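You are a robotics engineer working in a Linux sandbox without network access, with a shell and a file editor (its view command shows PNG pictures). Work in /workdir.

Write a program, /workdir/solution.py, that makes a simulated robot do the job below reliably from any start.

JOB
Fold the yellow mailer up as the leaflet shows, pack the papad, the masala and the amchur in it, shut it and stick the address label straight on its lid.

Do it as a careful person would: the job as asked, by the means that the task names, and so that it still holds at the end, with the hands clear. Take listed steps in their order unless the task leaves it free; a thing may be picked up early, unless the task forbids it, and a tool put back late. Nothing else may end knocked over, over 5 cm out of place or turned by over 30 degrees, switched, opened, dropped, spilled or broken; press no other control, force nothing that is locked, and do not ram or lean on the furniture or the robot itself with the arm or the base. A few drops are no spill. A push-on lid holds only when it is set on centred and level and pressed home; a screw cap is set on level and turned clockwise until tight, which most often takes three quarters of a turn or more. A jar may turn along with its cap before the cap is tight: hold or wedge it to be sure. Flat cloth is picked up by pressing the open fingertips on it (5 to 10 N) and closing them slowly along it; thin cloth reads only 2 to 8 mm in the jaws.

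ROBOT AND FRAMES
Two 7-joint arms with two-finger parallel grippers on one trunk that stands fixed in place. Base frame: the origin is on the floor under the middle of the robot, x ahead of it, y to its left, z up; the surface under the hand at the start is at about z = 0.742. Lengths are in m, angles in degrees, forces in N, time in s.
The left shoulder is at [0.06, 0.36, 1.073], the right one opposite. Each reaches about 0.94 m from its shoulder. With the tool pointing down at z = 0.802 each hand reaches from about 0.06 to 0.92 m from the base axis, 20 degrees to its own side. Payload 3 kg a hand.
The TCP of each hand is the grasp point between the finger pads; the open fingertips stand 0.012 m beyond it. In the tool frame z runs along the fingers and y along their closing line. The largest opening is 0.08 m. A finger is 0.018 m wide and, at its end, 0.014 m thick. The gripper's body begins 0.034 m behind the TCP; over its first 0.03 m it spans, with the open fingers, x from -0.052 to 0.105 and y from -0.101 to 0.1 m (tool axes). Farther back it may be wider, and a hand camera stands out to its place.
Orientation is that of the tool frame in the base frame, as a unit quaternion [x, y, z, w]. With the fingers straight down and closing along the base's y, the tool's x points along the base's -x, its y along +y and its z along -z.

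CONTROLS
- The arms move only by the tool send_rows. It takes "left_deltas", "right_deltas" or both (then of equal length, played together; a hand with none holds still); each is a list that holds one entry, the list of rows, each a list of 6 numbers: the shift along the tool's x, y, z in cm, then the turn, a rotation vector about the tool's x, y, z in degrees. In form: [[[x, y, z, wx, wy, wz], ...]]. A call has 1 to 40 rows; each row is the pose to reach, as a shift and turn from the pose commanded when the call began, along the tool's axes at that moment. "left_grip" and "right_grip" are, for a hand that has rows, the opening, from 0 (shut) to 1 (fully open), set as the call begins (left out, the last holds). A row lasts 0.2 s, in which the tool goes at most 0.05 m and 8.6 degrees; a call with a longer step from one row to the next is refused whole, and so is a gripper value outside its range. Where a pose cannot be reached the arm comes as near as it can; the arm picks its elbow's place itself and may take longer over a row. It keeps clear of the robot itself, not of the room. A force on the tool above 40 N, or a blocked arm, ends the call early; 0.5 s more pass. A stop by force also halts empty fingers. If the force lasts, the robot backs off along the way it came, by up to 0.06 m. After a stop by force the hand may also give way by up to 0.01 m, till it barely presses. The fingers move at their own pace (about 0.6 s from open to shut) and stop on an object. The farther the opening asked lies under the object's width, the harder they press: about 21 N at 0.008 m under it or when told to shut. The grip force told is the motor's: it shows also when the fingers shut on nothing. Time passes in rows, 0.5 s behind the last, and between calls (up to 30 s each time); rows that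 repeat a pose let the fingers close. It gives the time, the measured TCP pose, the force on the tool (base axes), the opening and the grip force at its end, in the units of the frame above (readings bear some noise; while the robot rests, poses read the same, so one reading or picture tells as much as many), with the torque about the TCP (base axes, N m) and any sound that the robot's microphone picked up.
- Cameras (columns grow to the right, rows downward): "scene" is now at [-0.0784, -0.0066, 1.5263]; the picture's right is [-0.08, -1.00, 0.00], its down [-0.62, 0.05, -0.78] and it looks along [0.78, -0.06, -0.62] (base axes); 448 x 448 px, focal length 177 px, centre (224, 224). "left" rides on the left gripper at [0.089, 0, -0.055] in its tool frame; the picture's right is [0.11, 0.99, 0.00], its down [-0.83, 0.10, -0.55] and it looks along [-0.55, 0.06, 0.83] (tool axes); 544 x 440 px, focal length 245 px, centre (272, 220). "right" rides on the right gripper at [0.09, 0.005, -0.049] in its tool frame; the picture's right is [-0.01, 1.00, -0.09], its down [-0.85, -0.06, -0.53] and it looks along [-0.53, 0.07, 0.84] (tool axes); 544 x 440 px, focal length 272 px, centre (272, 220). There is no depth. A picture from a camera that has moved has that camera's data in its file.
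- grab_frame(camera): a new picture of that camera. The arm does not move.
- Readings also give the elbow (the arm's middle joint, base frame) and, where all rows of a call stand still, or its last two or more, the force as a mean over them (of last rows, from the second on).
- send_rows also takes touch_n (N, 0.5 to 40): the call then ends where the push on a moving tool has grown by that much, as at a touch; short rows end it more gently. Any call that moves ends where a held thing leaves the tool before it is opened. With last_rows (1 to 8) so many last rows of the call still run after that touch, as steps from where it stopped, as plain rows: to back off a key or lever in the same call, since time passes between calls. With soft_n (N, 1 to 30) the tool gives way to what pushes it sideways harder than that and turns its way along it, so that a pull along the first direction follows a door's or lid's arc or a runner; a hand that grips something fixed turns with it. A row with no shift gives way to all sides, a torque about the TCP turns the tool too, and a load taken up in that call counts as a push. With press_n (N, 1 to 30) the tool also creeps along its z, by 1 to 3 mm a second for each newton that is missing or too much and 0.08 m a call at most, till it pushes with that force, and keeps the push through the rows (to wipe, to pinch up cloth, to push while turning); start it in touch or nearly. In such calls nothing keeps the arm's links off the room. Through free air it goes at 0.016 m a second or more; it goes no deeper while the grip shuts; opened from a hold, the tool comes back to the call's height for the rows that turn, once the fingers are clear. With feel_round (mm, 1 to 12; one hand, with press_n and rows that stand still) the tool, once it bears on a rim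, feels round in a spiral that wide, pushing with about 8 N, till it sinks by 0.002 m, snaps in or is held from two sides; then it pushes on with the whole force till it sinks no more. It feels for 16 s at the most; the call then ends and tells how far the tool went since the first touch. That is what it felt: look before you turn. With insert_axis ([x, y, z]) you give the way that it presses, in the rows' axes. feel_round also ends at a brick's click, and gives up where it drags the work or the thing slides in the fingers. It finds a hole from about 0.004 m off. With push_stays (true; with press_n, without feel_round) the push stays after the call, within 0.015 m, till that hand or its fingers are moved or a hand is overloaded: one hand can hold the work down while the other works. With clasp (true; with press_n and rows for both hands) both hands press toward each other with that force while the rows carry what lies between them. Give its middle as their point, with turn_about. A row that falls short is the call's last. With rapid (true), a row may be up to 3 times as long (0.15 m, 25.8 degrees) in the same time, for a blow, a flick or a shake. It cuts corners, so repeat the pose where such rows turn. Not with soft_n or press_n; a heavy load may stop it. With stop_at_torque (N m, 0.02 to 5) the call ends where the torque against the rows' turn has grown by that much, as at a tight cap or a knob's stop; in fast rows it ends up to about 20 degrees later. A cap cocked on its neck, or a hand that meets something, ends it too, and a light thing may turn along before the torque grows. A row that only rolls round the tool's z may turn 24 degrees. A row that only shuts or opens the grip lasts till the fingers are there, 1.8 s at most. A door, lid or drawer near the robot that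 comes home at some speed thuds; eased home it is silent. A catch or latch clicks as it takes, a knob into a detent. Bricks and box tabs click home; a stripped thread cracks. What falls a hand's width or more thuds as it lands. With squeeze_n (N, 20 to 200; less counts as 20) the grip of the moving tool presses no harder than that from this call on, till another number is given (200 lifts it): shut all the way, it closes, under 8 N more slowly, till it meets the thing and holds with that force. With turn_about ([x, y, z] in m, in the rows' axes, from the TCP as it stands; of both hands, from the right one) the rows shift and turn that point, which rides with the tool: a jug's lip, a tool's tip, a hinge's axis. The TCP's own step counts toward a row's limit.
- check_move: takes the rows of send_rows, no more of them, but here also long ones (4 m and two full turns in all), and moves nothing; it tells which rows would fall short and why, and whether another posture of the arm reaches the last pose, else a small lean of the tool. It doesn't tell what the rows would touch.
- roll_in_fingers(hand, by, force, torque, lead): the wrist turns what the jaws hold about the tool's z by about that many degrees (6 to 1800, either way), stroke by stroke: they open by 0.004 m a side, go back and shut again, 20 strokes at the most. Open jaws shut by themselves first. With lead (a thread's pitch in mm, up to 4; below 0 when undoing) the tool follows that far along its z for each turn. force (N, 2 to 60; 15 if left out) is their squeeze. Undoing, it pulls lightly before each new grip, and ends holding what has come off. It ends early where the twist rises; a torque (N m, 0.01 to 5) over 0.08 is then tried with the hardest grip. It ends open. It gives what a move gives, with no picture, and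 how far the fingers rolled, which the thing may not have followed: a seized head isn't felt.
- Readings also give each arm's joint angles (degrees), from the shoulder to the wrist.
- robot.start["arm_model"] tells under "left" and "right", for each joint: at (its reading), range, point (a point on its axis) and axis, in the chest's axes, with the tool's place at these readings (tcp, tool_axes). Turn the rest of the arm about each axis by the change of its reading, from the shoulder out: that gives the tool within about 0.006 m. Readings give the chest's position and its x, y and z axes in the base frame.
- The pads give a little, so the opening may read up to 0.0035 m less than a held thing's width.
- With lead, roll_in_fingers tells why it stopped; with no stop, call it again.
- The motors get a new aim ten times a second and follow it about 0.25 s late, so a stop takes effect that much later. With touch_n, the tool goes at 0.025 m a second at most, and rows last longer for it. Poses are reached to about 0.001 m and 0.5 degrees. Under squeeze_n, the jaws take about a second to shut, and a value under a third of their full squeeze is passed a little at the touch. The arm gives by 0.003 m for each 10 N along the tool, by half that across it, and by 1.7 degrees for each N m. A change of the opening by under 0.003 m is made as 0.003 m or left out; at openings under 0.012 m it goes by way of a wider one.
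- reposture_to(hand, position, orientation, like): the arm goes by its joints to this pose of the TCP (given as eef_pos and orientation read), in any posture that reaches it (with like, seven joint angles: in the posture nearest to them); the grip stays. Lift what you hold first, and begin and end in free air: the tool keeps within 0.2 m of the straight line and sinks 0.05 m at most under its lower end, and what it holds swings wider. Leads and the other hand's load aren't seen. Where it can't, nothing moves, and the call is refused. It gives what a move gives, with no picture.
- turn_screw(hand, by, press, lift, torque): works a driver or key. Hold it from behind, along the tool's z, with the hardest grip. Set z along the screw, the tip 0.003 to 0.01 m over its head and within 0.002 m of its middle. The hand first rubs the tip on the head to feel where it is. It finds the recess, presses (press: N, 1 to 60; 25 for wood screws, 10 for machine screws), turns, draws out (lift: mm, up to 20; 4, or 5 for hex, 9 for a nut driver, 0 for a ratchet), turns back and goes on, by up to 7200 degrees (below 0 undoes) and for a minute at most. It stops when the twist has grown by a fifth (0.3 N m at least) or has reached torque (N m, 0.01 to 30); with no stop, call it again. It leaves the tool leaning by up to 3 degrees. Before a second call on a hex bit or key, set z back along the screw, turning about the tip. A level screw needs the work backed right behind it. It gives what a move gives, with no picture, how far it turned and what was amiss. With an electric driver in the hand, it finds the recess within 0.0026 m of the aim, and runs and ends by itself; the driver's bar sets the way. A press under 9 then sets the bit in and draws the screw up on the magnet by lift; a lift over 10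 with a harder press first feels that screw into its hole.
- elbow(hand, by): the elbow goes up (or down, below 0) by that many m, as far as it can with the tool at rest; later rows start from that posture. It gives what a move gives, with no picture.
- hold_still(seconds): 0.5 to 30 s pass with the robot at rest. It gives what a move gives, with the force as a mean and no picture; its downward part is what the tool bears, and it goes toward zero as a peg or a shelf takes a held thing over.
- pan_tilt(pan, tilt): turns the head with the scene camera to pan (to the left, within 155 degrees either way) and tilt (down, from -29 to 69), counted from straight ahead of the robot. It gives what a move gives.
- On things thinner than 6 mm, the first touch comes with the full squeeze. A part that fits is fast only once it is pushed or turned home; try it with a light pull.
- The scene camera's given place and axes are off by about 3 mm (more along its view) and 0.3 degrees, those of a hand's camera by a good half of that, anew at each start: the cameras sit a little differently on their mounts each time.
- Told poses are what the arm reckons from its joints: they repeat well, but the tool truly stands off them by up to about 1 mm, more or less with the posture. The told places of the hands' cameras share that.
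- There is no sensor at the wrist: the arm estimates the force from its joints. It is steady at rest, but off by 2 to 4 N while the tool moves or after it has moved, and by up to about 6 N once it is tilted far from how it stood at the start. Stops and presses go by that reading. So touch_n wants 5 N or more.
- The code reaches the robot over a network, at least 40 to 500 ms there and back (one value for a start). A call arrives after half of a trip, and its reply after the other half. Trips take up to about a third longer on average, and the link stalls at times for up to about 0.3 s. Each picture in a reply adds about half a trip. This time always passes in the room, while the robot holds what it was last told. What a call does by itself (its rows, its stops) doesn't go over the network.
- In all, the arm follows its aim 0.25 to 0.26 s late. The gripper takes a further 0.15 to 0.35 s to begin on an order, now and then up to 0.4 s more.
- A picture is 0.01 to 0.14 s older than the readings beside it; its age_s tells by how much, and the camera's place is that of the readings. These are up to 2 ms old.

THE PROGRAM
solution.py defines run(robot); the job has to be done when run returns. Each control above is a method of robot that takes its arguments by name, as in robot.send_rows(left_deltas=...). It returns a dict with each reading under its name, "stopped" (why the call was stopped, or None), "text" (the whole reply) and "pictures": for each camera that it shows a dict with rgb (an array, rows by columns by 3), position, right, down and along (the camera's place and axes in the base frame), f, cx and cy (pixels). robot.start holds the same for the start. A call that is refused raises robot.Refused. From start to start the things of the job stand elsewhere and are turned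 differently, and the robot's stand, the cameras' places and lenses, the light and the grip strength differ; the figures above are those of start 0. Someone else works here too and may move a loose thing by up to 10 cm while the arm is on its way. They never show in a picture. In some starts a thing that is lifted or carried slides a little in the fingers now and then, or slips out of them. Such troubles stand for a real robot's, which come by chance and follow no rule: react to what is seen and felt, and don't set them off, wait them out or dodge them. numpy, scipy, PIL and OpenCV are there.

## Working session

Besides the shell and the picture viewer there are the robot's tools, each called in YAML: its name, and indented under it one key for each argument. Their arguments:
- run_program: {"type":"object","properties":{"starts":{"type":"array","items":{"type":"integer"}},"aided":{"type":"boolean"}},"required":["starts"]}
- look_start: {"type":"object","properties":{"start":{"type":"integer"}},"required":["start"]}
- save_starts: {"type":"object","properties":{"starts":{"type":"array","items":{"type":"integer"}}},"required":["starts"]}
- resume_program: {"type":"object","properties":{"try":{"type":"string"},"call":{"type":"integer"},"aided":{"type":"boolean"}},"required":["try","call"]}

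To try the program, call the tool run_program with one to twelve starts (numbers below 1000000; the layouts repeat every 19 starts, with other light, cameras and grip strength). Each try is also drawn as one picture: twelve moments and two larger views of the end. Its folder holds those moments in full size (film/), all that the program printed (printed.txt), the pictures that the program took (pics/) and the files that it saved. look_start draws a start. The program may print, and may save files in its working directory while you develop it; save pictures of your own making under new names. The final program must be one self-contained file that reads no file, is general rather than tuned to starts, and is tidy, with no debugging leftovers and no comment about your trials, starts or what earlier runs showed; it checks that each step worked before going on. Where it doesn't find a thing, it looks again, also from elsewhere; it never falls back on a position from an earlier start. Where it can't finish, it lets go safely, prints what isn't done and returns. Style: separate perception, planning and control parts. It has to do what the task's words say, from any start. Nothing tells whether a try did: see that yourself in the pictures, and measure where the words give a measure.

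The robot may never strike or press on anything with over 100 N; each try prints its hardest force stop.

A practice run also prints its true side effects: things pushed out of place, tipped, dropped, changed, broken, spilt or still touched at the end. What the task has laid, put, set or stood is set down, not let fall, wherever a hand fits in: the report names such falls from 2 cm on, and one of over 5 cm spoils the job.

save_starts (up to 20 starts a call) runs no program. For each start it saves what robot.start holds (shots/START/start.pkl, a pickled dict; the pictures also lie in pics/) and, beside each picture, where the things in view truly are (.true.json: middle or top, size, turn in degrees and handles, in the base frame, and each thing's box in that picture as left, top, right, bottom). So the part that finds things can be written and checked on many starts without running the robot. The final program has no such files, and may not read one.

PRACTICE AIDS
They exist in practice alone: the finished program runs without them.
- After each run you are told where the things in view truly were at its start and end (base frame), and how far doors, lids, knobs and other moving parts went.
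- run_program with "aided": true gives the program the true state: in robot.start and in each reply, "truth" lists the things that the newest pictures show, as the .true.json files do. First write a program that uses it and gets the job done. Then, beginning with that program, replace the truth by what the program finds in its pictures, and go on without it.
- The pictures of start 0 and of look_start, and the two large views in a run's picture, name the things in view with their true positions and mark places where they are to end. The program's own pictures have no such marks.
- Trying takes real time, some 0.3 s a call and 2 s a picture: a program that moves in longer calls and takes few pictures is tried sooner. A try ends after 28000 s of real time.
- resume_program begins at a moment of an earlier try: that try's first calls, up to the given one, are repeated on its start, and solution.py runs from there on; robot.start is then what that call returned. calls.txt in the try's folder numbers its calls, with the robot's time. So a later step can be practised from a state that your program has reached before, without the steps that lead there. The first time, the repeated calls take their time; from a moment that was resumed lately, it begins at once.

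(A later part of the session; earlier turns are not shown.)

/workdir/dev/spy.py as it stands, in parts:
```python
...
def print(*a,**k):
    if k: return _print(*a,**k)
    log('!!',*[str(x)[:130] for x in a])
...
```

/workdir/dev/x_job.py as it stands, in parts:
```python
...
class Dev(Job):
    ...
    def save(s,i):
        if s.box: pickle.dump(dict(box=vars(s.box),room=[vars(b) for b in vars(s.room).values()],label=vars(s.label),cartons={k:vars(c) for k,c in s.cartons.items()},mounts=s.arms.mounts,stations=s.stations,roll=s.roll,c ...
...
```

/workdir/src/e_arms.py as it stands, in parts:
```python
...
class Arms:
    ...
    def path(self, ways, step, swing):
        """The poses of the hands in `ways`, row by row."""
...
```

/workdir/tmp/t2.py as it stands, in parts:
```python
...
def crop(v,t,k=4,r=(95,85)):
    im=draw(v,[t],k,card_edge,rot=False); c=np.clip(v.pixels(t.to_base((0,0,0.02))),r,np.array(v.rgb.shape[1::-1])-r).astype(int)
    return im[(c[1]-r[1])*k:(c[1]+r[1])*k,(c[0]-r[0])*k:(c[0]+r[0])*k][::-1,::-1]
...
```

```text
truly, at the start (base frame, m): yellow mailer middle [0.464, -0.139, 0.745], turned -114.0 degrees; papad middle [0.498, 0.193, 0.752], turned -143.0 degrees; yellow mailer inside top [0.468, -0.141, 0.747], turned -114.0 degrees; masala middle [0.576, 0.148, 0.753], turned -70.0 degrees; amchur middle [0.711, 0.032, 0.754], turned 131.0 degrees; address label middle [0.599, -0.498, 0.819], turned -63.0 degrees; yellow mailer left inner wall middle [0.541, 0.034, 0.745], turned to -0.0 degrees (shut 90.0, open 0.0); yellow mailer right back ear middle [0.491, -0.28, 0.745], turned to 0.0 degrees (shut 90.0, open 0.0); yellow mailer right lid wing middle [0.571, -0.304, 0.745], turned to 0.0 degrees (shut 90.0, open 0.0); yellow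 mailer back wall middle [0.54, -0.173, 0.745], turned to -0.0 degrees (shut 90.0, open 0.0); yellow mailer lid middle [0.615, -0.206, 0.745], turned to -0.0 degrees (shut 90.0, open 0.0); yellow mailer left wall top middle [0.529, 0.006, 0.745], turned to -0.0 degrees (shut 90.0, open 0.0); yellow mailer right outer wall middle [0.413, -0.255, 0.745], turned to -0.0 degrees (shut 90.0, open 0.0); yellow mailer right wall top middle [0.399, -0.284, 0.745], turned to 0.0 degrees (shut 90.0, open 0.0); yellow mailer right inner wall middle [0.387, -0.313, 0.745], turned to 0.0 degrees (shut 90.0, open 0.0); yellow mailer left outer wall middle [0.516, -0.024, 0.745], turned to -0.0 degrees (shut 90.0, open 0.0)
truly, at the end (base frame, m): address label middle [0.541, -0.026, 0.803], turned -75.0 degrees; yellow mailer right wall top middle [0.559, -0.095, 0.803], turned to 93.4 degrees (shut 90.0, open 0.0); yellow mailer left wall top middle [0.509, 0.088, 0.804], turned to 82.1 degrees (shut 90.0, open 0.0); yellow mailer right lid wing middle [0.558, -0.086, 0.78], turned to 91.6 degrees (shut 90.0, open 0.0); yellow mailer right outer wall middle [0.56, -0.098, 0.774], turned to 89.5 degrees (shut 90.0, open 0.0); yellow mailer left lid wing middle [0.513, 0.08, 0.78], turned to 91.1 degrees (shut 90.0, open 0.0); yellow mailer left outer wall middle [0.509, 0.091, 0.774], turned to 89.6 degrees (shut 90.0, open 0.0); yellow mailer right inner wall middle [0.558, -0.091, 0.775], turned to 85.9 degrees (shut 90.0, open 0.0); yellow mailer left inner wall middle [0.51, 0.084, 0.776], turned to 97.1 degrees (shut 90.0, open 0.0); yellow mailer lid middle [0.535, -0.003, 0.801], turned to 91.4 degrees (shut 90.0, open 0.0); yellow mailer front wall middle [0.482, -0.018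, 0.774], turned to 89.4 degrees (shut 90.0, open 0.0); yellow mailer tuck flap middle [0.485, -0.017, 0.773], turned to 88.1 degrees (shut 90.0, open 0.0); yellow mailer back wall middle [0.586, 0.011, 0.774], turned to 91.1 degrees (shut 90.0, open 0.0); mailer leaflet middle [0.896, -0.19, 0.877], turned -101.0 degrees; label feeder middle [0.64, -0.477, 0.781], turned -63.0 degrees
truly, parts that move: yellow mailer left inner wall turns from 90 (shut) to 0 (open) degrees: -0 at the start, -0 to 130.8 on the way, 97.1 at the end; yellow mailer right back ear turns from 90 (shut) to 0 (open) degrees: 0 at the start, -6.8 to 136.9 on the way, 89.5 at the end; yellow mailer right lid wing turns from 90 (shut) to 0 (open) degrees: 0 at the start, 0 to 153.8 on the way, 91.6 at the end; yellow mailer back wall turns from 90 (shut) to 0 (open) degrees: -0 at the start, -0 to 91.3 on the way, 91.1 at the end; yellow mailer lid turns from 90 (shut) to 0 (open) degrees: -0 at the start, -0 to 91.5 on the way, 91.4 at the end; yellow mailer left wall top turns from 90 (shut) to 0 (open) degrees: -0 at the start, -0.1 to 82.2 on the way, 82.1 at the end; yellow mailer right outer wall turns from 90 (shut) to 0 (open) degrees: -0 at the start, -1.3 to 90.6 on the way, 89.5 at the end; yellow mailer right wall top turns from 90 (shut) to 0 (open) degrees: 0 at the start, -0.2 to 95 on the way, 93.4 at the end
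While trying to put the masala aside: the masala is no longer there
While trying to put the papad aside: stopped in row 3 (right hand): the held thing left the tool; the commanded pose is now the measured one
The mailer is folded, packed, shut and labelled.

start 120: the program ran to its end; ended at 978 s after 529 calls; force stops 0; side effects: none; picture: runs/096_start120/film.png
truly, at the start (base frame, m): yellow mailer middle [0.46, 0.011, 0.733], turned -69.0 degrees; papad middle [0.34, 0.372, 0.741], turned -91.0 degrees; yellow mailer inside top [0.464, 0.012, 0.734], turned -69.0 degrees; masala middle [0.564, 0.322, 0.742], turned 120.0 degrees; amchur middle [0.515, 0.475, 0.742], turned -163.0 degrees; address label middle [0.7, -0.266, 0.807], turned -93.0 degrees; yellow mailer right lid wing middle [0.647, -0.029, 0.733], turned to 0.0 degrees (shut 90.0, open 0.0); yellow mailer right back ear middle [0.575, -0.066, 0.733], turned to 0.0 degrees (shut 90.0, open 0.0); label feeder middle [0.746, -0.268, 0.769], turned -93.0 degrees; yellow mailer right inner wall middle [0.529, -0.166, 0.733], turned to -0.0 degrees (shut 90.0, open 0.0); yellow mailer right wall top middle [0.517, -0.136, 0.733], turned to -0.0 degrees (shut 90.0, open 0.0); yellow mailer right outer wall middle [0.505, -0.105, 0.733], turned to -0.0 degrees (shut 90.0, open 0.0); yellow mailer lid middle [0.609, 0.069, 0.733], turned to -0.0 degrees (shut 90.0, open 0.0); yellow mailer back wall middle [0.536, 0.04, 0.733], turned to -0.0 degrees (shut 90.0, open 0.0); yellow mailer tuck flap middle [0.679, 0.096, 0.733], turned to -0.0 degrees (shut 90.0, open 0.0); yellow mailer right front ear middle [0.428, -0.124, 0.733], turned to -0.0 degrees (shut 90.0,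 open 0.0)
truly, at the end (base frame, m): address label middle [0.471, -0.08, 0.792], turned -75.0 degrees; yellow mailer left wall top middle [0.441, 0.031, 0.793], turned to 78.0 degrees (shut 90.0, open 0.0); yellow mailer right wall top middle [0.487, -0.146, 0.792], turned to 93.5 degrees (shut 90.0, open 0.0); yellow mailer left lid wing middle [0.444, 0.023, 0.769], turned to 90.9 degrees (shut 90.0, open 0.0); yellow mailer right lid wing middle [0.486, -0.138, 0.769], turned to 91.4 degrees (shut 90.0, open 0.0); yellow mailer left outer wall middle [0.44, 0.034, 0.763], turned to 89.7 degrees (shut 90.0, open 0.0); yellow mailer left inner wall middle [0.442, 0.027, 0.765], turned to 101.2 degrees (shut 90.0, open 0.0); yellow mailer right outer wall middle [0.487, -0.15, 0.763], turned to 89.6 degrees (shut 90.0, open 0.0); yellow mailer right inner wall middle [0.486, -0.143, 0.763], turned to 85.8 degrees (shut 90.0, open 0.0); yellow mailer lid middle [0.464, -0.058, 0.79], turned to 91.5 degrees (shut 90.0, open 0.0); yellow mailer front wall middle [0.414, -0.07, 0.762], turned to 89.3 degrees (shut 90.0, open 0.0); yellow mailer tuck flap middle [0.417, -0.07, 0.762], turned to 88.1 degrees (shut 90.0, open 0.0); yellow mailer back wall middle [0.513, -0.045, 0.763], turned to 91.2 degrees (shut 90.0, open 0.0); label feeder middle [0.746, -0.268, 0.769], turned -93.0 degrees
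truly, parts that move: yellow mailer right lid wing turns from 90 (shut) to 0 (open) degrees: 0 at the start, 0 to 154 on the way, 91.4 at the end; yellow mailer right back ear turns from 90 (shut) to 0 (open) degrees: 0 at the start, -7.8 to 135 on the way, 89.4 at the end; yellow mailer right inner wall turns from 90 (shut) to 0 (open) degrees: -0 at the start, -0 to 109.4 on the way, 85.8 at the end; yellow mailer right wall top turns from 90 (shut) to 0 (open) degrees: -0 at the start, -0.2 to 98.8 on the way, 93.5 at the end; yellow mailer right outer wall turns from 90 (shut) to 0 (open) degrees: -0 at the start, -1.6 to 90.4 on the way, 89.6 at the end; yellow mailer lid turns from 90 (shut) to 0 (open) degrees: -0 at the start, -0.9 to 91.5 on the way, 91.5 at the end; yellow mailer back wall turns from 90 (shut) to 0 (open) degrees: -0 at the start, -0 to 91.3 on the way, 91.2 at the end; yellow mailer tuck flap turns from 90 (shut) to 0 (open) degrees: -0 at the start, -0 to 128.9 on the way, 88.1 at the end
The mailer is folded, packed, shut and labelled.

start 121: the program ran to its end; ended at 1120 s after 560 calls; force stops 0; side effects: none; picture: runs/096_start121/film.png
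truly, at the start (base frame, m): yellow mailer middle [0.618, -0.073, 0.737], turned -139.0 degrees; papad middle [0.833, 0.246, 0.745], turned -178.0 degrees; yellow mailer inside top [0.621, -0.077, 0.738], turned -139.0 degrees; masala middle [0.527, 0.329, 0.745], turned -19.0 degrees; amchur middle [0.623, 0.155, 0.745], turned -63.0 degrees; address label middle [0.811, -0.42, 0.811], turned -82.0 degrees; yellow mailer right back ear middle [0.597, -0.206, 0.737], turned to 0.0 degrees (shut 90.0, open 0.0); yellow mailer right outer wall middle [0.533, -0.148, 0.737], turned to -0.0 degrees (shut 90.0, open 0.0); yellow mailer right wall top middle [0.507, -0.171, 0.737], turned to 0.0 degrees (shut 90.0, open 0.0); yellow mailer right lid wing middle [0.662, -0.266, 0.737], turned to -0.0 degrees (shut 90.0, open 0.0); yellow mailer right inner wall middle [0.482, -0.193, 0.737], turned to 0.0 degrees (shut 90.0, open 0.0); yellow mailer back wall middle [0.676, -0.139, 0.737], turned to 0.0 degrees (shut 90.0, open 0.0); yellow mailer lid middle [0.733, -0.204, 0.737], turned to 0.0 degrees (shut 90.0, open 0.0); yellow mailer right front ear middle [0.483, -0.077, 0.737], turned to -0.0 degrees (shut 90.0, open 0.0); yellow mailer tuck flap middle [0.787, -0.266, 0.737], turned to -0.0 degrees (shut 90.0, open 0.0); yellow mailer front wall middle [0.56, -0.008, 0.737], turned to -0.0 degrees (shut 90.0, open 0.0)
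truly, at the end (base frame, m): address label middle [0.534, -0.054, 0.798], turned -74.0 degrees; yellow mailer right wall top middle [0.548, -0.111, 0.799], turned to 93.5 degrees (shut 90.0, open 0.0); yellow mailer left wall top middle [0.502, 0.04, 0.799], turned to 82.5 degrees (shut 90.0, open 0.0); yellow mailer right lid wing middle [0.546, -0.102, 0.774], turned to 93.6 degrees (shut 90.0, open 0.0); yellow mailer right outer wall middle [0.549, -0.115, 0.768], turned to 89.6 degrees (shut 90.0, open 0.0); yellow mailer left lid wing middle [0.506, 0.031, 0.774], turned to 93.3 degrees (shut 90.0, open 0.0); yellow mailer left outer wall middle [0.501, 0.043, 0.768], turned to 89.6 degrees (shut 90.0, open 0.0); yellow mailer right inner wall middle [0.547, -0.108, 0.768], turned to 85.9 degrees (shut 90.0, open 0.0); yellow mailer left inner wall middle [0.504, 0.036, 0.769], turned to 96.8 degrees (shut 90.0, open 0.0); yellow mailer lid middle [0.526, -0.036, 0.796], turned to 91.4 degrees (shut 90.0, open 0.0); yellow mailer front wall middle [0.471, -0.052, 0.767], turned to 89.4 degrees (shut 90.0, open 0.0); yellow mailer tuck flap middle [0.473, -0.051, 0.767], turned to 88.2 degrees (shut 90.0, open 0.0); yellow mailer back wall middle [0.579, -0.02, 0.768], turned to 91.0 degrees (shut 90.0, open 0.0); label feeder middle [0.856, -0.414, 0.773], turned -82.0 degrees
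truly, parts that move: yellow mailer right back ear turns from 90 (shut) to 0 (open) degrees: 0 at the start, -5.5 to 136.8 on the way, 89.5 at the end; yellow mailer right outer wall turns from 90 (shut) to 0 (open) degrees: -0 at the start, -0.6 to 90.5 on the way, 89.6 at the end; yellow mailer right wall top turns from 90 (shut) to 0 (open) degrees: 0 at the start, -0.2 to 94.9 on the way, 93.5 at the end; yellow mailer right lid wing turns from 90 (shut) to 0 (open) degrees: -0 at the start, -0 to 158.3 on the way, 93.6 at the end; yellow mailer right inner wall turns from 90 (shut) to 0 (open) degrees: 0 at the start, 0 to 130.4 on the way, 85.9 at the end; yellow mailer back wall turns from 90 (shut) to 0 (open) degrees: 0 at the start, 0 to 91.2 on the way, 91 at the end; yellow mailer lid turns from 90 (shut) to 0 (open) degrees: 0 at the start, -0.1 to 91.4 on the way, 91.4 at the end; yellow mailer right front ear turns from 90 (shut) to 0 (open) degrees: -0 at the start, -12.4 to 139.2 on the way, 89.5 at the end
The mailer is folded, packed, shut and labelled.

start 122: the program ran to its end; ended at 1025 s after 558 calls; force stops 1, the hardest at 40 N; side effects: none; picture: runs/096_start122/film.png
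truly, at the start (base frame, m): yellow mailer middle [0.551, 0.026, 0.733], turned -74.0 degrees; papad middle [0.637, 0.236, 0.741], turned -68.0 degrees; yellow mailer inside top [0.555, 0.027, 0.735], turned -74.0 degrees; masala middle [0.648, 0.404, 0.742], turned 126.0 degrees; amchur middle [0.548, 0.358, 0.742], turned -1.0 degrees; address label middle [0.659, -0.322, 0.807], turned -44.0 degrees; yellow mailer right inner wall middle [0.599, -0.138, 0.733], turned to -0.0 degrees (shut 90.0, open 0.0); yellow mailer right wall top middle [0.591, -0.109, 0.733], turned to -0.0 degrees (shut 90.0, open 0.0); label feeder middle [0.691, -0.289, 0.769], turned -44.0 degrees; yellow mailer left inner wall middle [0.502, 0.19, 0.733], turned to -0.0 degrees (shut 90.0, open 0.0); yellow mailer right outer wall middle [0.582, -0.08, 0.733], turned to -0.0 degrees (shut 90.0, open 0.0); yellow mailer right back ear middle [0.657, -0.049, 0.733], turned to 0.0 degrees (shut 90.0, open 0.0); yellow mailer left wall top middle [0.511, 0.161, 0.733], turned to -0.0 degrees (shut 90.0, open 0.0); yellow mailer right front ear middle [0.503, -0.095, 0.733], turned to -0.0 degrees (shut 90.0, open 0.0); yellow mailer left outer wall middle [0.52, 0.131, 0.733], turned to -0.0 degrees (shut 90.0, open 0.0); yellow mailer right lid wing middle [0.732, -0.015, 0.733], turned to 0.0 degrees (shut 90.0, open 0.0)
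truly, at the end (base frame, m): address label middle [0.51, 0.086, 0.788], turned -87.0 degrees; yellow mailer right wall top middle [0.514, 0.028, 0.789], turned to 83.3 degrees (shut 90.0, open 0.0); yellow mailer left wall top middle [0.506, 0.185, 0.789], turned to 83.5 degrees (shut 90.0, open 0.0); yellow mailer right outer wall middle [0.514, 0.024, 0.761], turned to 89.5 degrees (shut 90.0, open 0.0); yellow mailer right lid wing middle [0.515, 0.037, 0.766], turned to 92.6 degrees (shut 90.0, open 0.0); yellow mailer left outer wall middle [0.506, 0.189, 0.761], turned to 89.5 degrees (shut 90.0, open 0.0); yellow mailer left lid wing middle [0.507, 0.176, 0.766], turned to 92.2 degrees (shut 90.0, open 0.0); yellow mailer right inner wall middle [0.514, 0.031, 0.763], turned to 95.9 degrees (shut 90.0, open 0.0); yellow mailer left inner wall middle [0.506, 0.181, 0.763], turned to 95.7 degrees (shut 90.0, open 0.0); yellow mailer lid middle [0.51, 0.106, 0.786], turned to 91.5 degrees (shut 90.0, open 0.0); yellow mailer front wall middle [0.456, 0.104, 0.761], turned to 89.4 degrees (shut 90.0, open 0.0); yellow mailer tuck flap middle [0.459, 0.104, 0.76], turned to 88.0 degrees (shut 90.0, open 0.0); yellow mailer back wall middle [0.563, 0.109, 0.761], turned to 91.0 degrees (shut 90.0, open 0.0); label feeder middle [0.691, -0.289, 0.769], turned -45.0 degrees
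truly, parts that move: yellow mailer right inner wall turns from 90 (shut) to 0 (open) degrees: -0 at the start, -0 to 131 on the way, 95.9 at the end; yellow mailer right wall top turns from 90 (shut) to 0 (open) degrees: -0 at the start, -0.2 to 83.4 on the way, 83.3 at the end; yellow mailer left inner wall turns from 90 (shut) to 0 (open) degrees: -0 at the start, -0 to 130.8 on the way, 95.7 at the end; yellow mailer right outer wall turns from 90 (shut) to 0 (open) degrees: -0 at the start, -1 to 90.6 on the way, 89.5 at the end; yellow mailer right back ear turns from 90 (shut) to 0 (open) degrees: 0 at the start, -5.6 to 136.7 on the way, 89.5 at the end; yellow mailer left wall top turns from 90 (shut) to 0 (open) degrees: -0 at the start, -0.1 to 83.6 on the way, 83.5 at the end; yellow mailer right front ear turns from 90 (shut) to 0 (open) degrees: -0 at the start, -10.1 to 139.6 on the way, 89.5 at the end; yellow mailer left outer wall turns from 90 (shut) to 0 (open) degrees: -0 at the start, -0 to 90.5 on the way, 89.5 at the end
The mailer is folded, packed, shut and labelled.
```

```bash
cd /workdir && cp -r src src_bak_096 && cp solution.py tmp/solution_096.py && cat dev/ends.py && rm -f tmp/a.png && python3 dev/ends.py 096; ls runs/096_start111 runs/096_start111/film
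```

```text
import sys,glob,os
from PIL import Image,ImageDraw
ds=sorted(glob.glob(f'/workdir/runs/{sys.argv[1]}_start*'),key=lambda d:int(d.split('start')[-1]))
im=Image.new('RGB',(408*4,330*((len(ds)+3)//4)))
for i,d in enumerate(ds):
    f=sorted(glob.glob(d+'/pics/*_right.png'),key=lambda f:int(os.path.basename(f).split('_')[0]))[-1]
    p=Image.open(f).convert('RGB').crop((136,60,440,306)).resize((408,330),Image.LANCZOS)
    ImageDraw.Draw(p).text((4,4),d.split('start')[-1],fill=(0,255,0))
    im.paste(p,(408*(i%4),330*(i//4)))
im.save('/workdir/tmp/a.png')
runs/096_start111:
calls.txt
film
film.png
pics
printed.txt
solution.py

runs/096_start111/film:
00_0s.png
01_99s.png
02_186s.png
03_331s.png
04_480s.png
05_564s.png
06_676s.png
07_753s.png
08_808s.png
09_869s.png
10_936s.png
11_1022s.png
```

View /workdir/tmp/a.png

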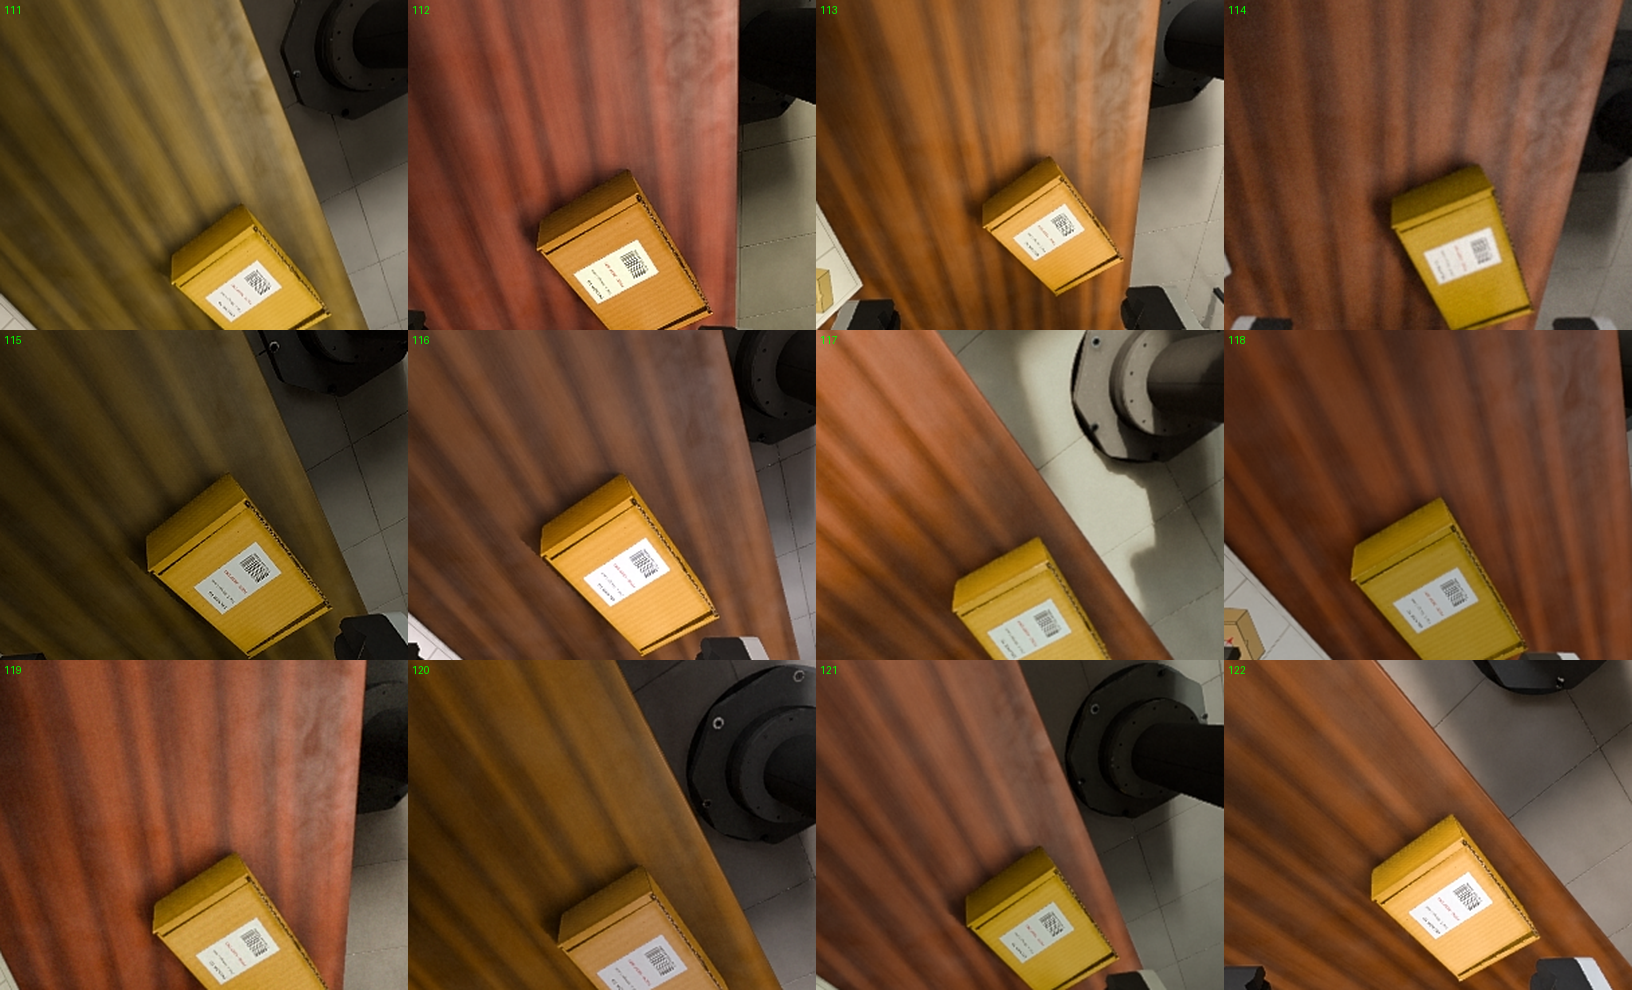

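```bash
cd /workdir && cmp solution.py tmp/solution_096.py && cmp solution.py runs/096_start111/solution.py && cmp <(cat src/[a-z]_*.py) solution.py && echo same; ls runs/096_start111/pics | grep png | tr '\n' ' '; sed -n 1,6p runs/096_start111/calls.txt | cut -c1-250; python3 -c "
from PIL import Image
print(Image.open('/workdir/runs/096_start111/film/07_753s.png').size, Image.open('/workdir/runs/096_start111/film.png').size)"
```

```text
same
000_left.png 000_right.png 000_scene.png 002_scene.png 005_left.png 006_right.png 007_scene.png 011_left.png 013_left.png 016_left.png 024_right.png 027_right.png 029_right.png 035_left.png 038_left.png 040_left.png 052_left.png 055_left.png 057_left.png 067_left.png 069_left.png 072_left.png 083_left.png 084_right.png 085_scene.png 099_left.png 100_right.png 101_scene.png 110_left.png 111_right.png 112_scene.png 116_left.png 117_right.png 118_scene.png 131_left.png 132_right.png 133_scene.png 141_left.png 142_right.png 143_scene.png 151_left.png 152_right.png 153_scene.png 156_left.png 157_right.png 158_scene.png 162_left.png 163_right.png 164_scene.png 176_left.png 177_right.png 178_scene.png 189_left.png 190_right.png 192_scene.png 194_left.png 195_right.png 196_scene.png 198_left.png 199_right.png 200_scene.png 213_left.png 214_right.png 215_scene.png 217_left.png 218_right.png 219_scene.png 236_left.png 237_right.png 238_scene.png 241_left.png 242_right.png 243_scene.png 255_left.png 256_right.png 257_scene.png 260_left.png 261_right.png 262_scene.png 274_left.png 275_right.png 276_scene.png 278_left.png 279_right.png 280_scene.png 287_left.png 288_right.png 289_scene.png 324_left.png 325_right.png 326_scene.png 329_left.png 330_right.png 331_scene.png 339_left.png 340_right.png 341_scene.png 366_left.png 367_right.png 368_scene.png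 371_left.png 372_right.png 373_scene.png 377_left.png 379_left.png 381_left.png 386_left.png 387_right.png 388_scene.png 394_left.png 395_right.png 396_scene.png 398_left.png 399_right.png 400_scene.png 404_left.png 406_left.png 408_left.png 413_left.png 414_right.png 415_scene.png 422_left.png 423_right.png 424_scene.png 426_left.png 427_right.png 428_scene.png 432_left.png 434_left.png 436_left.png 441_left.png 442_right.png 443_scene.png 450_left.png 451_right.png 452_scene.png 455_left.png 456_right.png 457_scene.png 465_left.png 466_right.png 467_scene.png 476_left.png 477_right.png 478_scene.png 482_left.png 483_right.png 484_scene.png 493_left.png 494_right.png 495_scene.png 504_left.png 505_right.png 506_scene.png 510_left.png 511_right.png 512_scene.png 520_left.png 521_right.png 522_scene.png 532_left.png 533_right.png 534_scene.png 537_left.png 538_right.png 539_scene.png 551_left.png 552_right.png 553_scene.png 555_left.png 556_right.png 557_scene.png 559_right.png 561_right.png 570_right.png 575_left.png 576_right.png 577_scene.png 599_left.png 600_right.png 601_scene.png 1 1.1 s hold_still
2 1.1 s grab_frame
3 3.8 s send_rows
4 4.9 s pan_tilt
5 4.9 s grab_frame
6 5.0 s grab_frame
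(640, 400) (1280, 1000)
```

View /workdir/runs/096_start112/film.png

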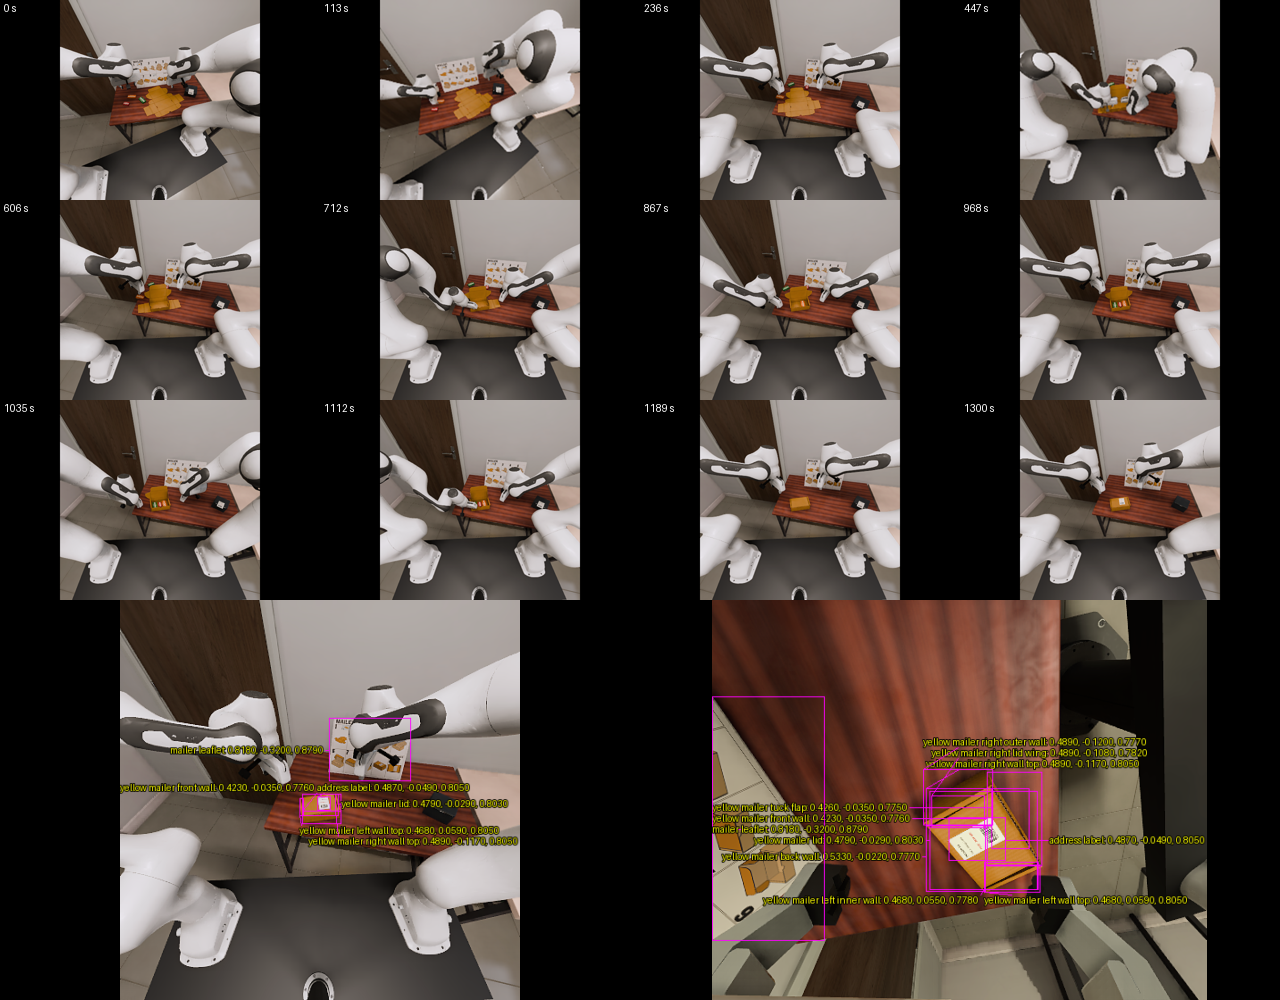

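```bash
cd /workdir && cat > dev/packed.py <<'EOF'
import sys,glob,os
from PIL import Image,ImageDraw
ds=sorted(glob.glob(f'/workdir/runs/{sys.argv[1]}_start*'),key=lambda d:int(d.split('start')[-1]))
back=int(sys.argv[2]) if len(sys.argv)>2 else 12
im=Image.new('RGB',(408*4,330*((len(ds)+3)//4)))
for i,d in enumerate(ds):
    f=sorted(glob.glob(d+'/pics/*_left.png'),key=lambda f:int(os.path.basename(f).split('_')[0]))[-back]
    p=Image.open(f).convert('RGB').crop((102,90,442,365)).resize((408,330),Image.LANCZOS)
    ImageDraw.Draw(p).text((4,4),d.split('start')[-1]+' '+os.path.basename(f),fill=(0,255,0))
    im.paste(p,(408*(i%4),330*(i//4)))
im.save('/workdir/tmp/a.png')
EOF
rm -f tmp/a.png; python3 dev/packed.py 096 12
python3 - <<'EOF'
import numpy as np
# label turn, left outer wall xy, right outer wall xy as reported at the end
D={111:(-77,(.567,.154),(.604,-.006)),112:(-84,(.467,.063),(.489,-.12)),113:(-75,(.534,.051),(.578,-.108)),114:(-78,(.574,-.011),(.618,-.195)),
115:(-81,(.52,.113),(.55,-.06)),116:(-73,(.525,.043),(.579,-.14)),117:(-85,(.504,.143),(.522,-.033)),118:(-70,(.549,.19),(.616,.009)),
119:(-75,(.509,.091),(.56,-.098)),120:(-75,(.44,.034),(.487,-.15)),121:(-74,(.501,.043),(.549,-.115)),122:(-87,(.506,.189),(.514,.024))}
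for k,(a,l,r) in D.items():
    d=np.subtract(r,l); print(k, round(a-np.degrees(np.arctan2(d[1],d[0])),1), end=' | ')
EOF
```

```text
111 -0.0 | 112 -0.9 | 113 -0.5 | 114 -1.4 | 115 -0.8 | 116 0.6 | 117 -0.8 | 118 -0.3 | 119 -0.1 | 120 0.7 | 121 -0.9 | 122 0.2 | 
```

View /workdir/tmp/a.png

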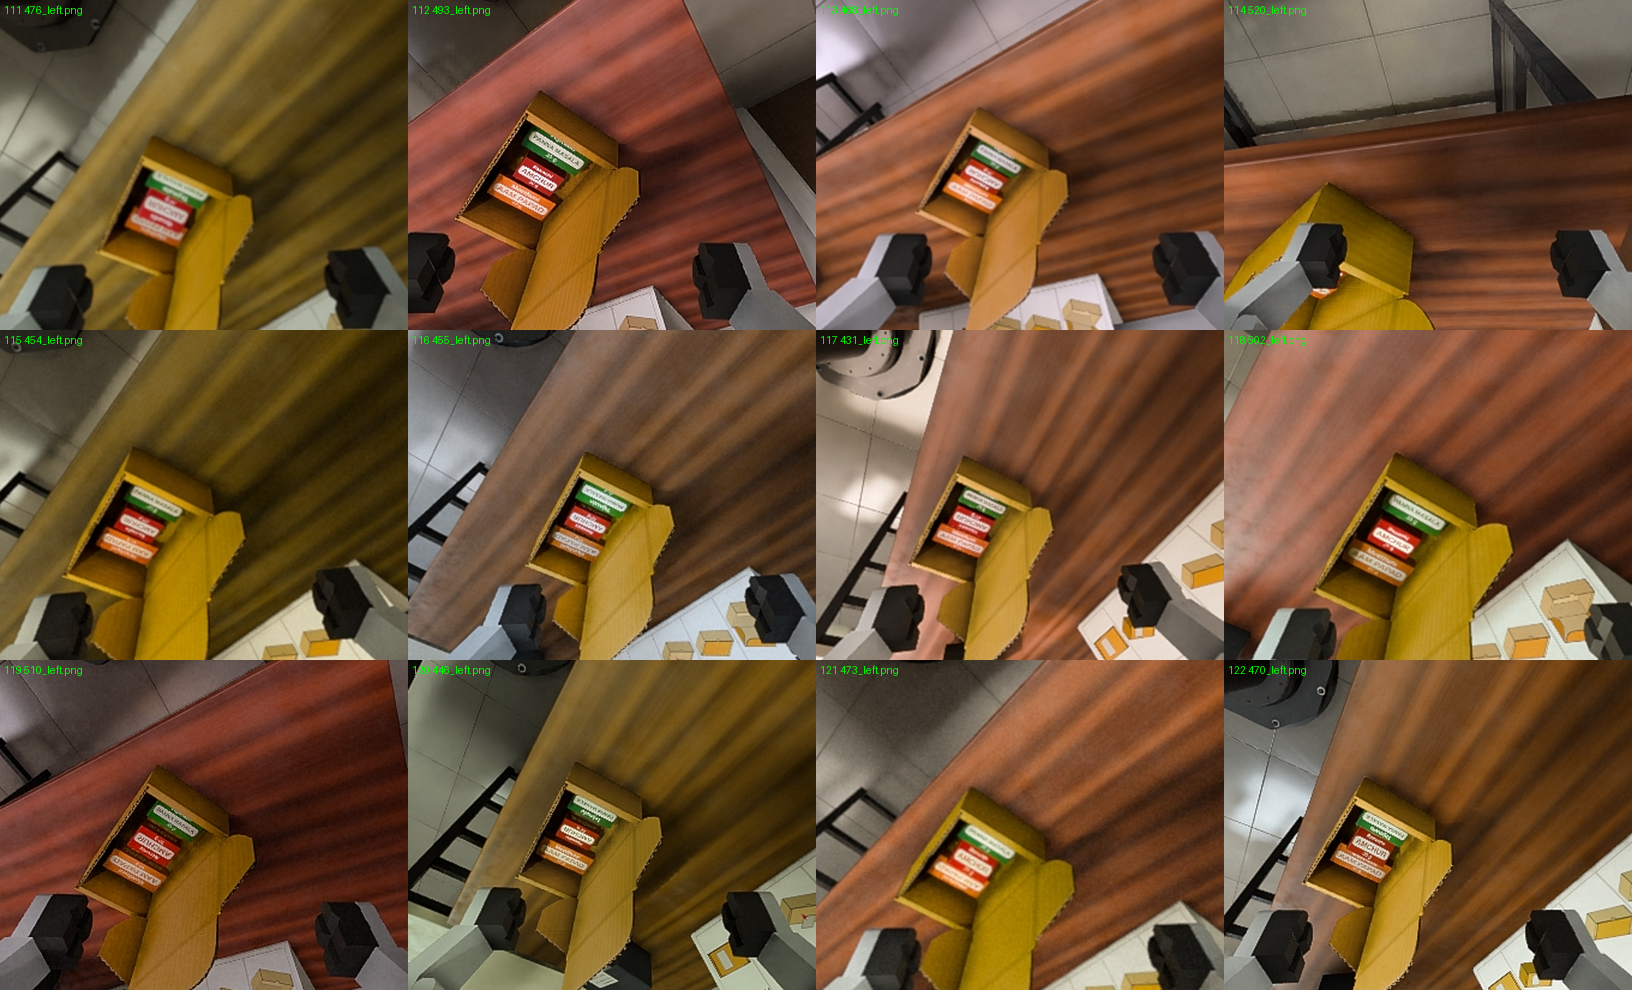

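```bash
cd /workdir && rm -f tmp/a.png && python3 - <<'EOF'
import glob,os
from PIL import Image
fs=sorted(glob.glob('/workdir/runs/096_start114/pics/*_left.png'),key=lambda f:int(os.path.basename(f).split('_')[0]))
im=Image.new('RGB',(816,330))
for i,f in enumerate((fs[-11],fs[-13])):
    im.paste(Image.open(f).convert('RGB').crop((102,90,442,365)).resize((408,330),Image.LANCZOS),(408*i,0))
im.save('/workdir/tmp/a.png')
EOF
grep -nE "open\(|pickle|truth|imwrite|\.save\(|np\.load|json|print\(|^import|^from" solution.py
```

```text
6:import contextlib
7:import copy
8:import itertools
9:import math
10:import re
11:from dataclasses import dataclass, field, replace
12:from functools import partial
14:import cv2
15:import numpy as np
16:from scipy.spatial import KDTree
17:from scipy.spatial.distance import cdist
18:from scipy.spatial.transform import Rotation
2218:                print(f'While trying to {title}: {error}')
2258:        print('The mailer is folded, packed, shut and labelled.')
2263:        print('Not done:', '; '.join(title for title, *_ in steps))
```

View /workdir/tmp/a.png

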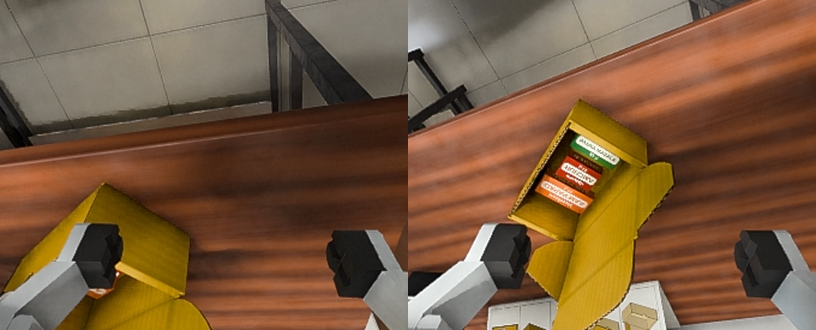

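run_program:
  starts: [123,124,125,126,127,128,129,130,131,132,133,134]

```text
start 123: the program ran to its end; ended at 1159 s after 589 calls; force stops 0; side effects: none; picture: runs/097_start123/film.png
truly, at the start (base frame, m): yellow mailer middle [0.451, -0.283, 0.737], turned -119.0 degrees; papad middle [0.514, 0.102, 0.744], turned 157.0 degrees; yellow mailer inside top [0.455, -0.285, 0.738], turned -119.0 degrees; masala middle [0.525, -0.001, 0.745], turned -111.0 degrees; amchur middle [0.764, -0.08, 0.746], turned 90.0 degrees; address label middle [0.633, -0.643, 0.811], turned -130.0 degrees; yellow mailer right lid wing middle [0.553, -0.446, 0.737], turned to 0.0 degrees (shut 90.0, open 0.0); yellow mailer right back ear middle [0.474, -0.414, 0.737], turned to 0.0 degrees (shut 90.0, open 0.0); yellow mailer lid middle [0.598, -0.363, 0.737], turned to -0.0 degrees (shut 90.0, open 0.0); yellow mailer back wall middle [0.525, -0.323, 0.737], turned to -0.0 degrees (shut 90.0, open 0.0); yellow mailer right outer wall middle [0.397, -0.383, 0.737], turned to -0.0 degrees (shut 90.0, open 0.0); yellow mailer tuck flap middle [0.667, -0.4, 0.737], turned to -0.0 degrees (shut 90.0, open 0.0); yellow mailer right inner wall middle [0.365, -0.44, 0.737], turned to -0.0 degrees (shut 90.0, open 0.0); yellow mailer left lid wing middle [0.643, -0.28, 0.737], turned to 0.0 degrees (shut 90.0, open 0.0); yellow mailer left back ear middle [0.574, -0.231, 0.737], turned to 0.0 degrees (shut 90.0, open 0.0); yellow mailer right front ear middle [0.329, -0.335, 0.737], turned to -0.0 degrees (shut 90.0, open 0.0)
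truly, at the end (base frame, m): address label middle [0.555, -0.137, 0.796], turned -87.0 degrees; yellow mailer right wall top middle [0.559, -0.198, 0.797], turned to 80.6 degrees (shut 90.0, open 0.0); yellow mailer left wall top middle [0.549, -0.036, 0.797], turned to 87.6 degrees (shut 90.0, open 0.0); yellow mailer right lid wing middle [0.56, -0.189, 0.773], turned to 92.7 degrees (shut 90.0, open 0.0); yellow mailer right outer wall middle [0.559, -0.201, 0.767], turned to 89.6 degrees (shut 90.0, open 0.0); yellow mailer right inner wall middle [0.559, -0.194, 0.769], turned to 98.6 degrees (shut 90.0, open 0.0); yellow mailer left lid wing middle [0.551, -0.045, 0.773], turned to 91.9 degrees (shut 90.0, open 0.0); yellow mailer left outer wall middle [0.549, -0.033, 0.767], turned to 89.5 degrees (shut 90.0, open 0.0); yellow mailer left inner wall middle [0.55, -0.04, 0.768], turned to 91.7 degrees (shut 90.0, open 0.0); yellow mailer lid middle [0.555, -0.117, 0.794], turned to 91.5 degrees (shut 90.0, open 0.0); yellow mailer front wall middle [0.5, -0.12, 0.767], turned to 89.4 degrees (shut 90.0, open 0.0); yellow mailer back wall middle [0.608, -0.114, 0.767], turned to 91.0 degrees (shut 90.0, open 0.0); mailer leaflet middle [0.86, -0.393, 0.868], turned -103.0 degrees
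truly, parts that move: yellow mailer right lid wing turns from 90 (shut) to 0 (open) degrees: 0 at the start, 0 to 156.3 on the way, 92.7 at the end; yellow mailer right back ear turns from 90 (shut) to 0 (open) degrees: 0 at the start, -6.5 to 136 on the way, 89.5 at the end; yellow mailer lid turns from 90 (shut) to 0 (open) degrees: -0 at the start, -0 to 91.5 on the way, 91.5 at the end; yellow mailer back wall turns from 90 (shut) to 0 (open) degrees: -0 at the start, -0 to 91.3 on the way, 91 at the end; yellow mailer right outer wall turns from 90 (shut) to 0 (open) degrees: -0 at the start, -1 to 90.4 on the way, 89.6 at the end; yellow mailer tuck flap turns from 90 (shut) to 0 (open) degrees: -0 at the start, -0 to 129.2 on the way, 88.1 at the end; yellow mailer right inner wall turns from 90 (shut) to 0 (open) degrees: -0 at the start, -0 to 108.8 on the way, 98.6 at the end; yellow mailer left lid wing turns from 90 (shut) to 0 (open) degrees: 0 at the start, -1.4 to 154.9 on the way, 91.9 at the end
The mailer is folded, packed, shut and labelled.

start 124: the program ran to its end; ended at 1183 s after 571 calls; force stops 1, the hardest at 40 N; side effects: none; picture: runs/097_start124/film.png
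truly, at the start (base frame, m): yellow mailer middle [0.453, -0.186, 0.732], turned -55.0 degrees; papad middle [0.606, 0.092, 0.739], turned 74.0 degrees; yellow mailer inside top [0.457, -0.184, 0.734], turned -55.0 degrees; masala middle [0.515, 0.133, 0.741], turned -119.0 degrees; amchur middle [0.669, 0.17, 0.741], turned 61.0 degrees; address label middle [0.511, -0.513, 0.806], turned -91.0 degrees; yellow mailer right inner wall middle [0.558, -0.335, 0.732], turned to -0.0 degrees (shut 90.0, open 0.0); yellow mailer right wall top middle [0.539, -0.308, 0.732], turned to -0.0 degrees (shut 90.0, open 0.0); yellow mailer right outer wall middle [0.52, -0.281, 0.732], turned to -0.0 degrees (shut 90.0, open 0.0); yellow mailer right back ear middle [0.582, -0.224, 0.732], turned to 0.0 degrees (shut 90.0, open 0.0); yellow mailer tuck flap middle [0.656, -0.043, 0.732], turned to -0.0 degrees (shut 90.0, open 0.0); label feeder middle [0.556, -0.514, 0.768], turned -91.0 degrees; yellow mailer right front ear middle [0.446, -0.32, 0.732], turned to -0.0 degrees (shut 90.0, open 0.0); yellow mailer left lid wing middle [0.536, -0.011, 0.732], turned to 0.0 degrees (shut 90.0, open 0.0); yellow mailer right lid wing middle [0.646, -0.167, 0.732], turned to 0.0 degrees (shut 90.0, open 0.0); mailer leaflet middle [0.846, -0.23, 0.864], turned -102.0 degrees
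truly, at the end (base frame, m): address label middle [0.495, -0.081, 0.792], turned -83.0 degrees; yellow mailer right wall top middle [0.503, -0.14, 0.793], turned to 93.8 degrees (shut 90.0, open 0.0); yellow mailer left wall top middle [0.482, 0.022, 0.793], turned to 82.8 degrees (shut 90.0, open 0.0); yellow mailer right lid wing middle [0.503, -0.131, 0.768], turned to 92.9 degrees (shut 90.0, open 0.0); yellow mailer right outer wall middle [0.503, -0.143, 0.763], turned to 89.6 degrees (shut 90.0, open 0.0); yellow mailer right inner wall middle [0.502, -0.136, 0.763], turned to 85.5 degrees (shut 90.0, open 0.0); yellow mailer left lid wing middle [0.484, 0.013, 0.768], turned to 93.2 degrees (shut 90.0, open 0.0); yellow mailer left outer wall middle [0.481, 0.026, 0.763], turned to 89.6 degrees (shut 90.0, open 0.0); yellow mailer left inner wall middle [0.482, 0.019, 0.764], turned to 96.5 degrees (shut 90.0, open 0.0); yellow mailer lid middle [0.493, -0.059, 0.791], turned to 91.5 degrees (shut 90.0, open 0.0); yellow mailer front wall middle [0.438, -0.066, 0.762], turned to 89.4 degrees (shut 90.0, open 0.0); yellow mailer tuck flap middle [0.441, -0.065, 0.762], turned to 88.1 degrees (shut 90.0, open 0.0); yellow mailer back wall middle [0.546, -0.052, 0.763], turned to 91.0 degrees (shut 90.0, open 0.0); label feeder middle [0.556, -0.514, 0.768], turned -91.0 degrees; mailer leaflet middle [0.846, -0.23, 0.864], turned -102.0 degrees
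truly, parts that move: yellow mailer right inner wall turns from 90 (shut) to 0 (open) degrees: -0 at the start, -0 to 109.5 on the way, 85.5 at the end; yellow mailer right wall top turns from 90 (shut) to 0 (open) degrees: -0 at the start, -0.2 to 99.3 on the way, 93.8 at the end; yellow mailer right outer wall turns from 90 (shut) to 0 (open) degrees: -0 at the start, -0.7 to 90.4 on the way, 89.6 at the end; yellow mailer right back ear turns from 90 (shut) to 0 (open) degrees: 0 at the start, -6.1 to 137.6 on the way, 89.5 at the end; yellow mailer tuck flap turns from 90 (shut) to 0 (open) degrees: -0 at the start, -0.1 to 129.5 on the way, 88.1 at the end; yellow mailer right front ear turns from 90 (shut) to 0 (open) degrees: -0 at the start, -12.9 to 140.2 on the way, 89.5 at the end; yellow mailer left lid wing turns from 90 (shut) to 0 (open) degrees: 0 at the start, -1.5 to 157.1 on the way, 93.2 at the end; yellow mailer right lid wing turns from 90 (shut) to 0 (open) degrees: 0 at the start, 0 to 156.9 on the way, 92.9 at the end
The mailer is folded, packed, shut and labelled.

start 125: the program ran to its end; ended at 1136 s after 591 calls; force stops 0; side effects: none; picture: runs/097_start125/film.png
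truly, at the start (base frame, m): yellow mailer middle [0.6, -0.261, 0.74], turned 27.0 degrees; papad middle [0.69, 0.031, 0.748], turned 87.0 degrees; yellow mailer inside top [0.599, -0.257, 0.741], turned 27.0 degrees; masala middle [0.817, 0.105, 0.749], turned -166.0 degrees; amchur middle [0.78, -0.087, 0.748], turned 135.0 degrees; address label middle [0.629, -0.625, 0.814], turned -101.0 degrees; yellow mailer right lid wing middle [0.614, -0.074, 0.74], turned to 0.0 degrees (shut 90.0, open 0.0); yellow mailer right back ear middle [0.66, -0.142, 0.74], turned to 0.0 degrees (shut 90.0, open 0.0); yellow mailer tuck flap middle [0.494, -0.05, 0.74], turned to -0.0 degrees (shut 90.0, open 0.0); yellow mailer lid middle [0.528, -0.118, 0.74], turned to -0.0 degrees (shut 90.0, open 0.0); yellow mailer left inner wall middle [0.442, -0.341, 0.74], turned to -0.0 degrees (shut 90.0, open 0.0); yellow mailer left wall top middle [0.47, -0.327, 0.74], turned to -0.0 degrees (shut 90.0, open 0.0); yellow mailer left outer wall middle [0.497, -0.313, 0.74], turned to -0.0 degrees (shut 90.0, open 0.0); yellow mailer left front ear middle [0.541, -0.38, 0.74], turned to -0.0 degrees (shut 90.0, open 0.0); yellow mailer right inner wall middle [0.758, -0.182, 0.74], turned to -0.0 degrees (shut 90.0, open 0.0); yellow mailer left back ear middle [0.469, -0.238, 0.74], turned to 0.0 degrees (shut 90.0, open 0.0)
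truly, at the end (base frame, m): address label middle [0.594, -0.085, 0.795], turned -80.0 degrees; yellow mailer right wall top middle [0.603, -0.147, 0.796], turned to 80.8 degrees (shut 90.0, open 0.0); yellow mailer left wall top middle [0.572, 0.019, 0.796], turned to 79.1 degrees (shut 90.0, open 0.0); yellow mailer right lid wing middle [0.603, -0.138, 0.773], turned to 91.6 degrees (shut 90.0, open 0.0); yellow mailer right outer wall middle [0.603, -0.15, 0.768], turned to 89.6 degrees (shut 90.0, open 0.0); yellow mailer right inner wall middle [0.602, -0.143, 0.769], turned to 98.4 degrees (shut 90.0, open 0.0); yellow mailer left lid wing middle [0.575, 0.01, 0.773], turned to 91.0 degrees (shut 90.0, open 0.0); yellow mailer left outer wall middle [0.571, 0.022, 0.768], turned to 89.6 degrees (shut 90.0, open 0.0); yellow mailer left inner wall middle [0.573, 0.015, 0.77], turned to 100.0 degrees (shut 90.0, open 0.0); yellow mailer lid middle [0.588, -0.064, 0.793], turned to 91.5 degrees (shut 90.0, open 0.0); yellow mailer front wall middle [0.535, -0.074, 0.767], turned to 89.4 degrees (shut 90.0, open 0.0); yellow mailer tuck flap middle [0.538, -0.073, 0.767], turned to 88.1 degrees (shut 90.0, open 0.0); yellow mailer back wall middle [0.639, -0.054, 0.768], turned to 90.8 degrees (shut 90.0, open 0.0); mailer leaflet middle [0.933, -0.303, 0.871], turned -99.0 degrees
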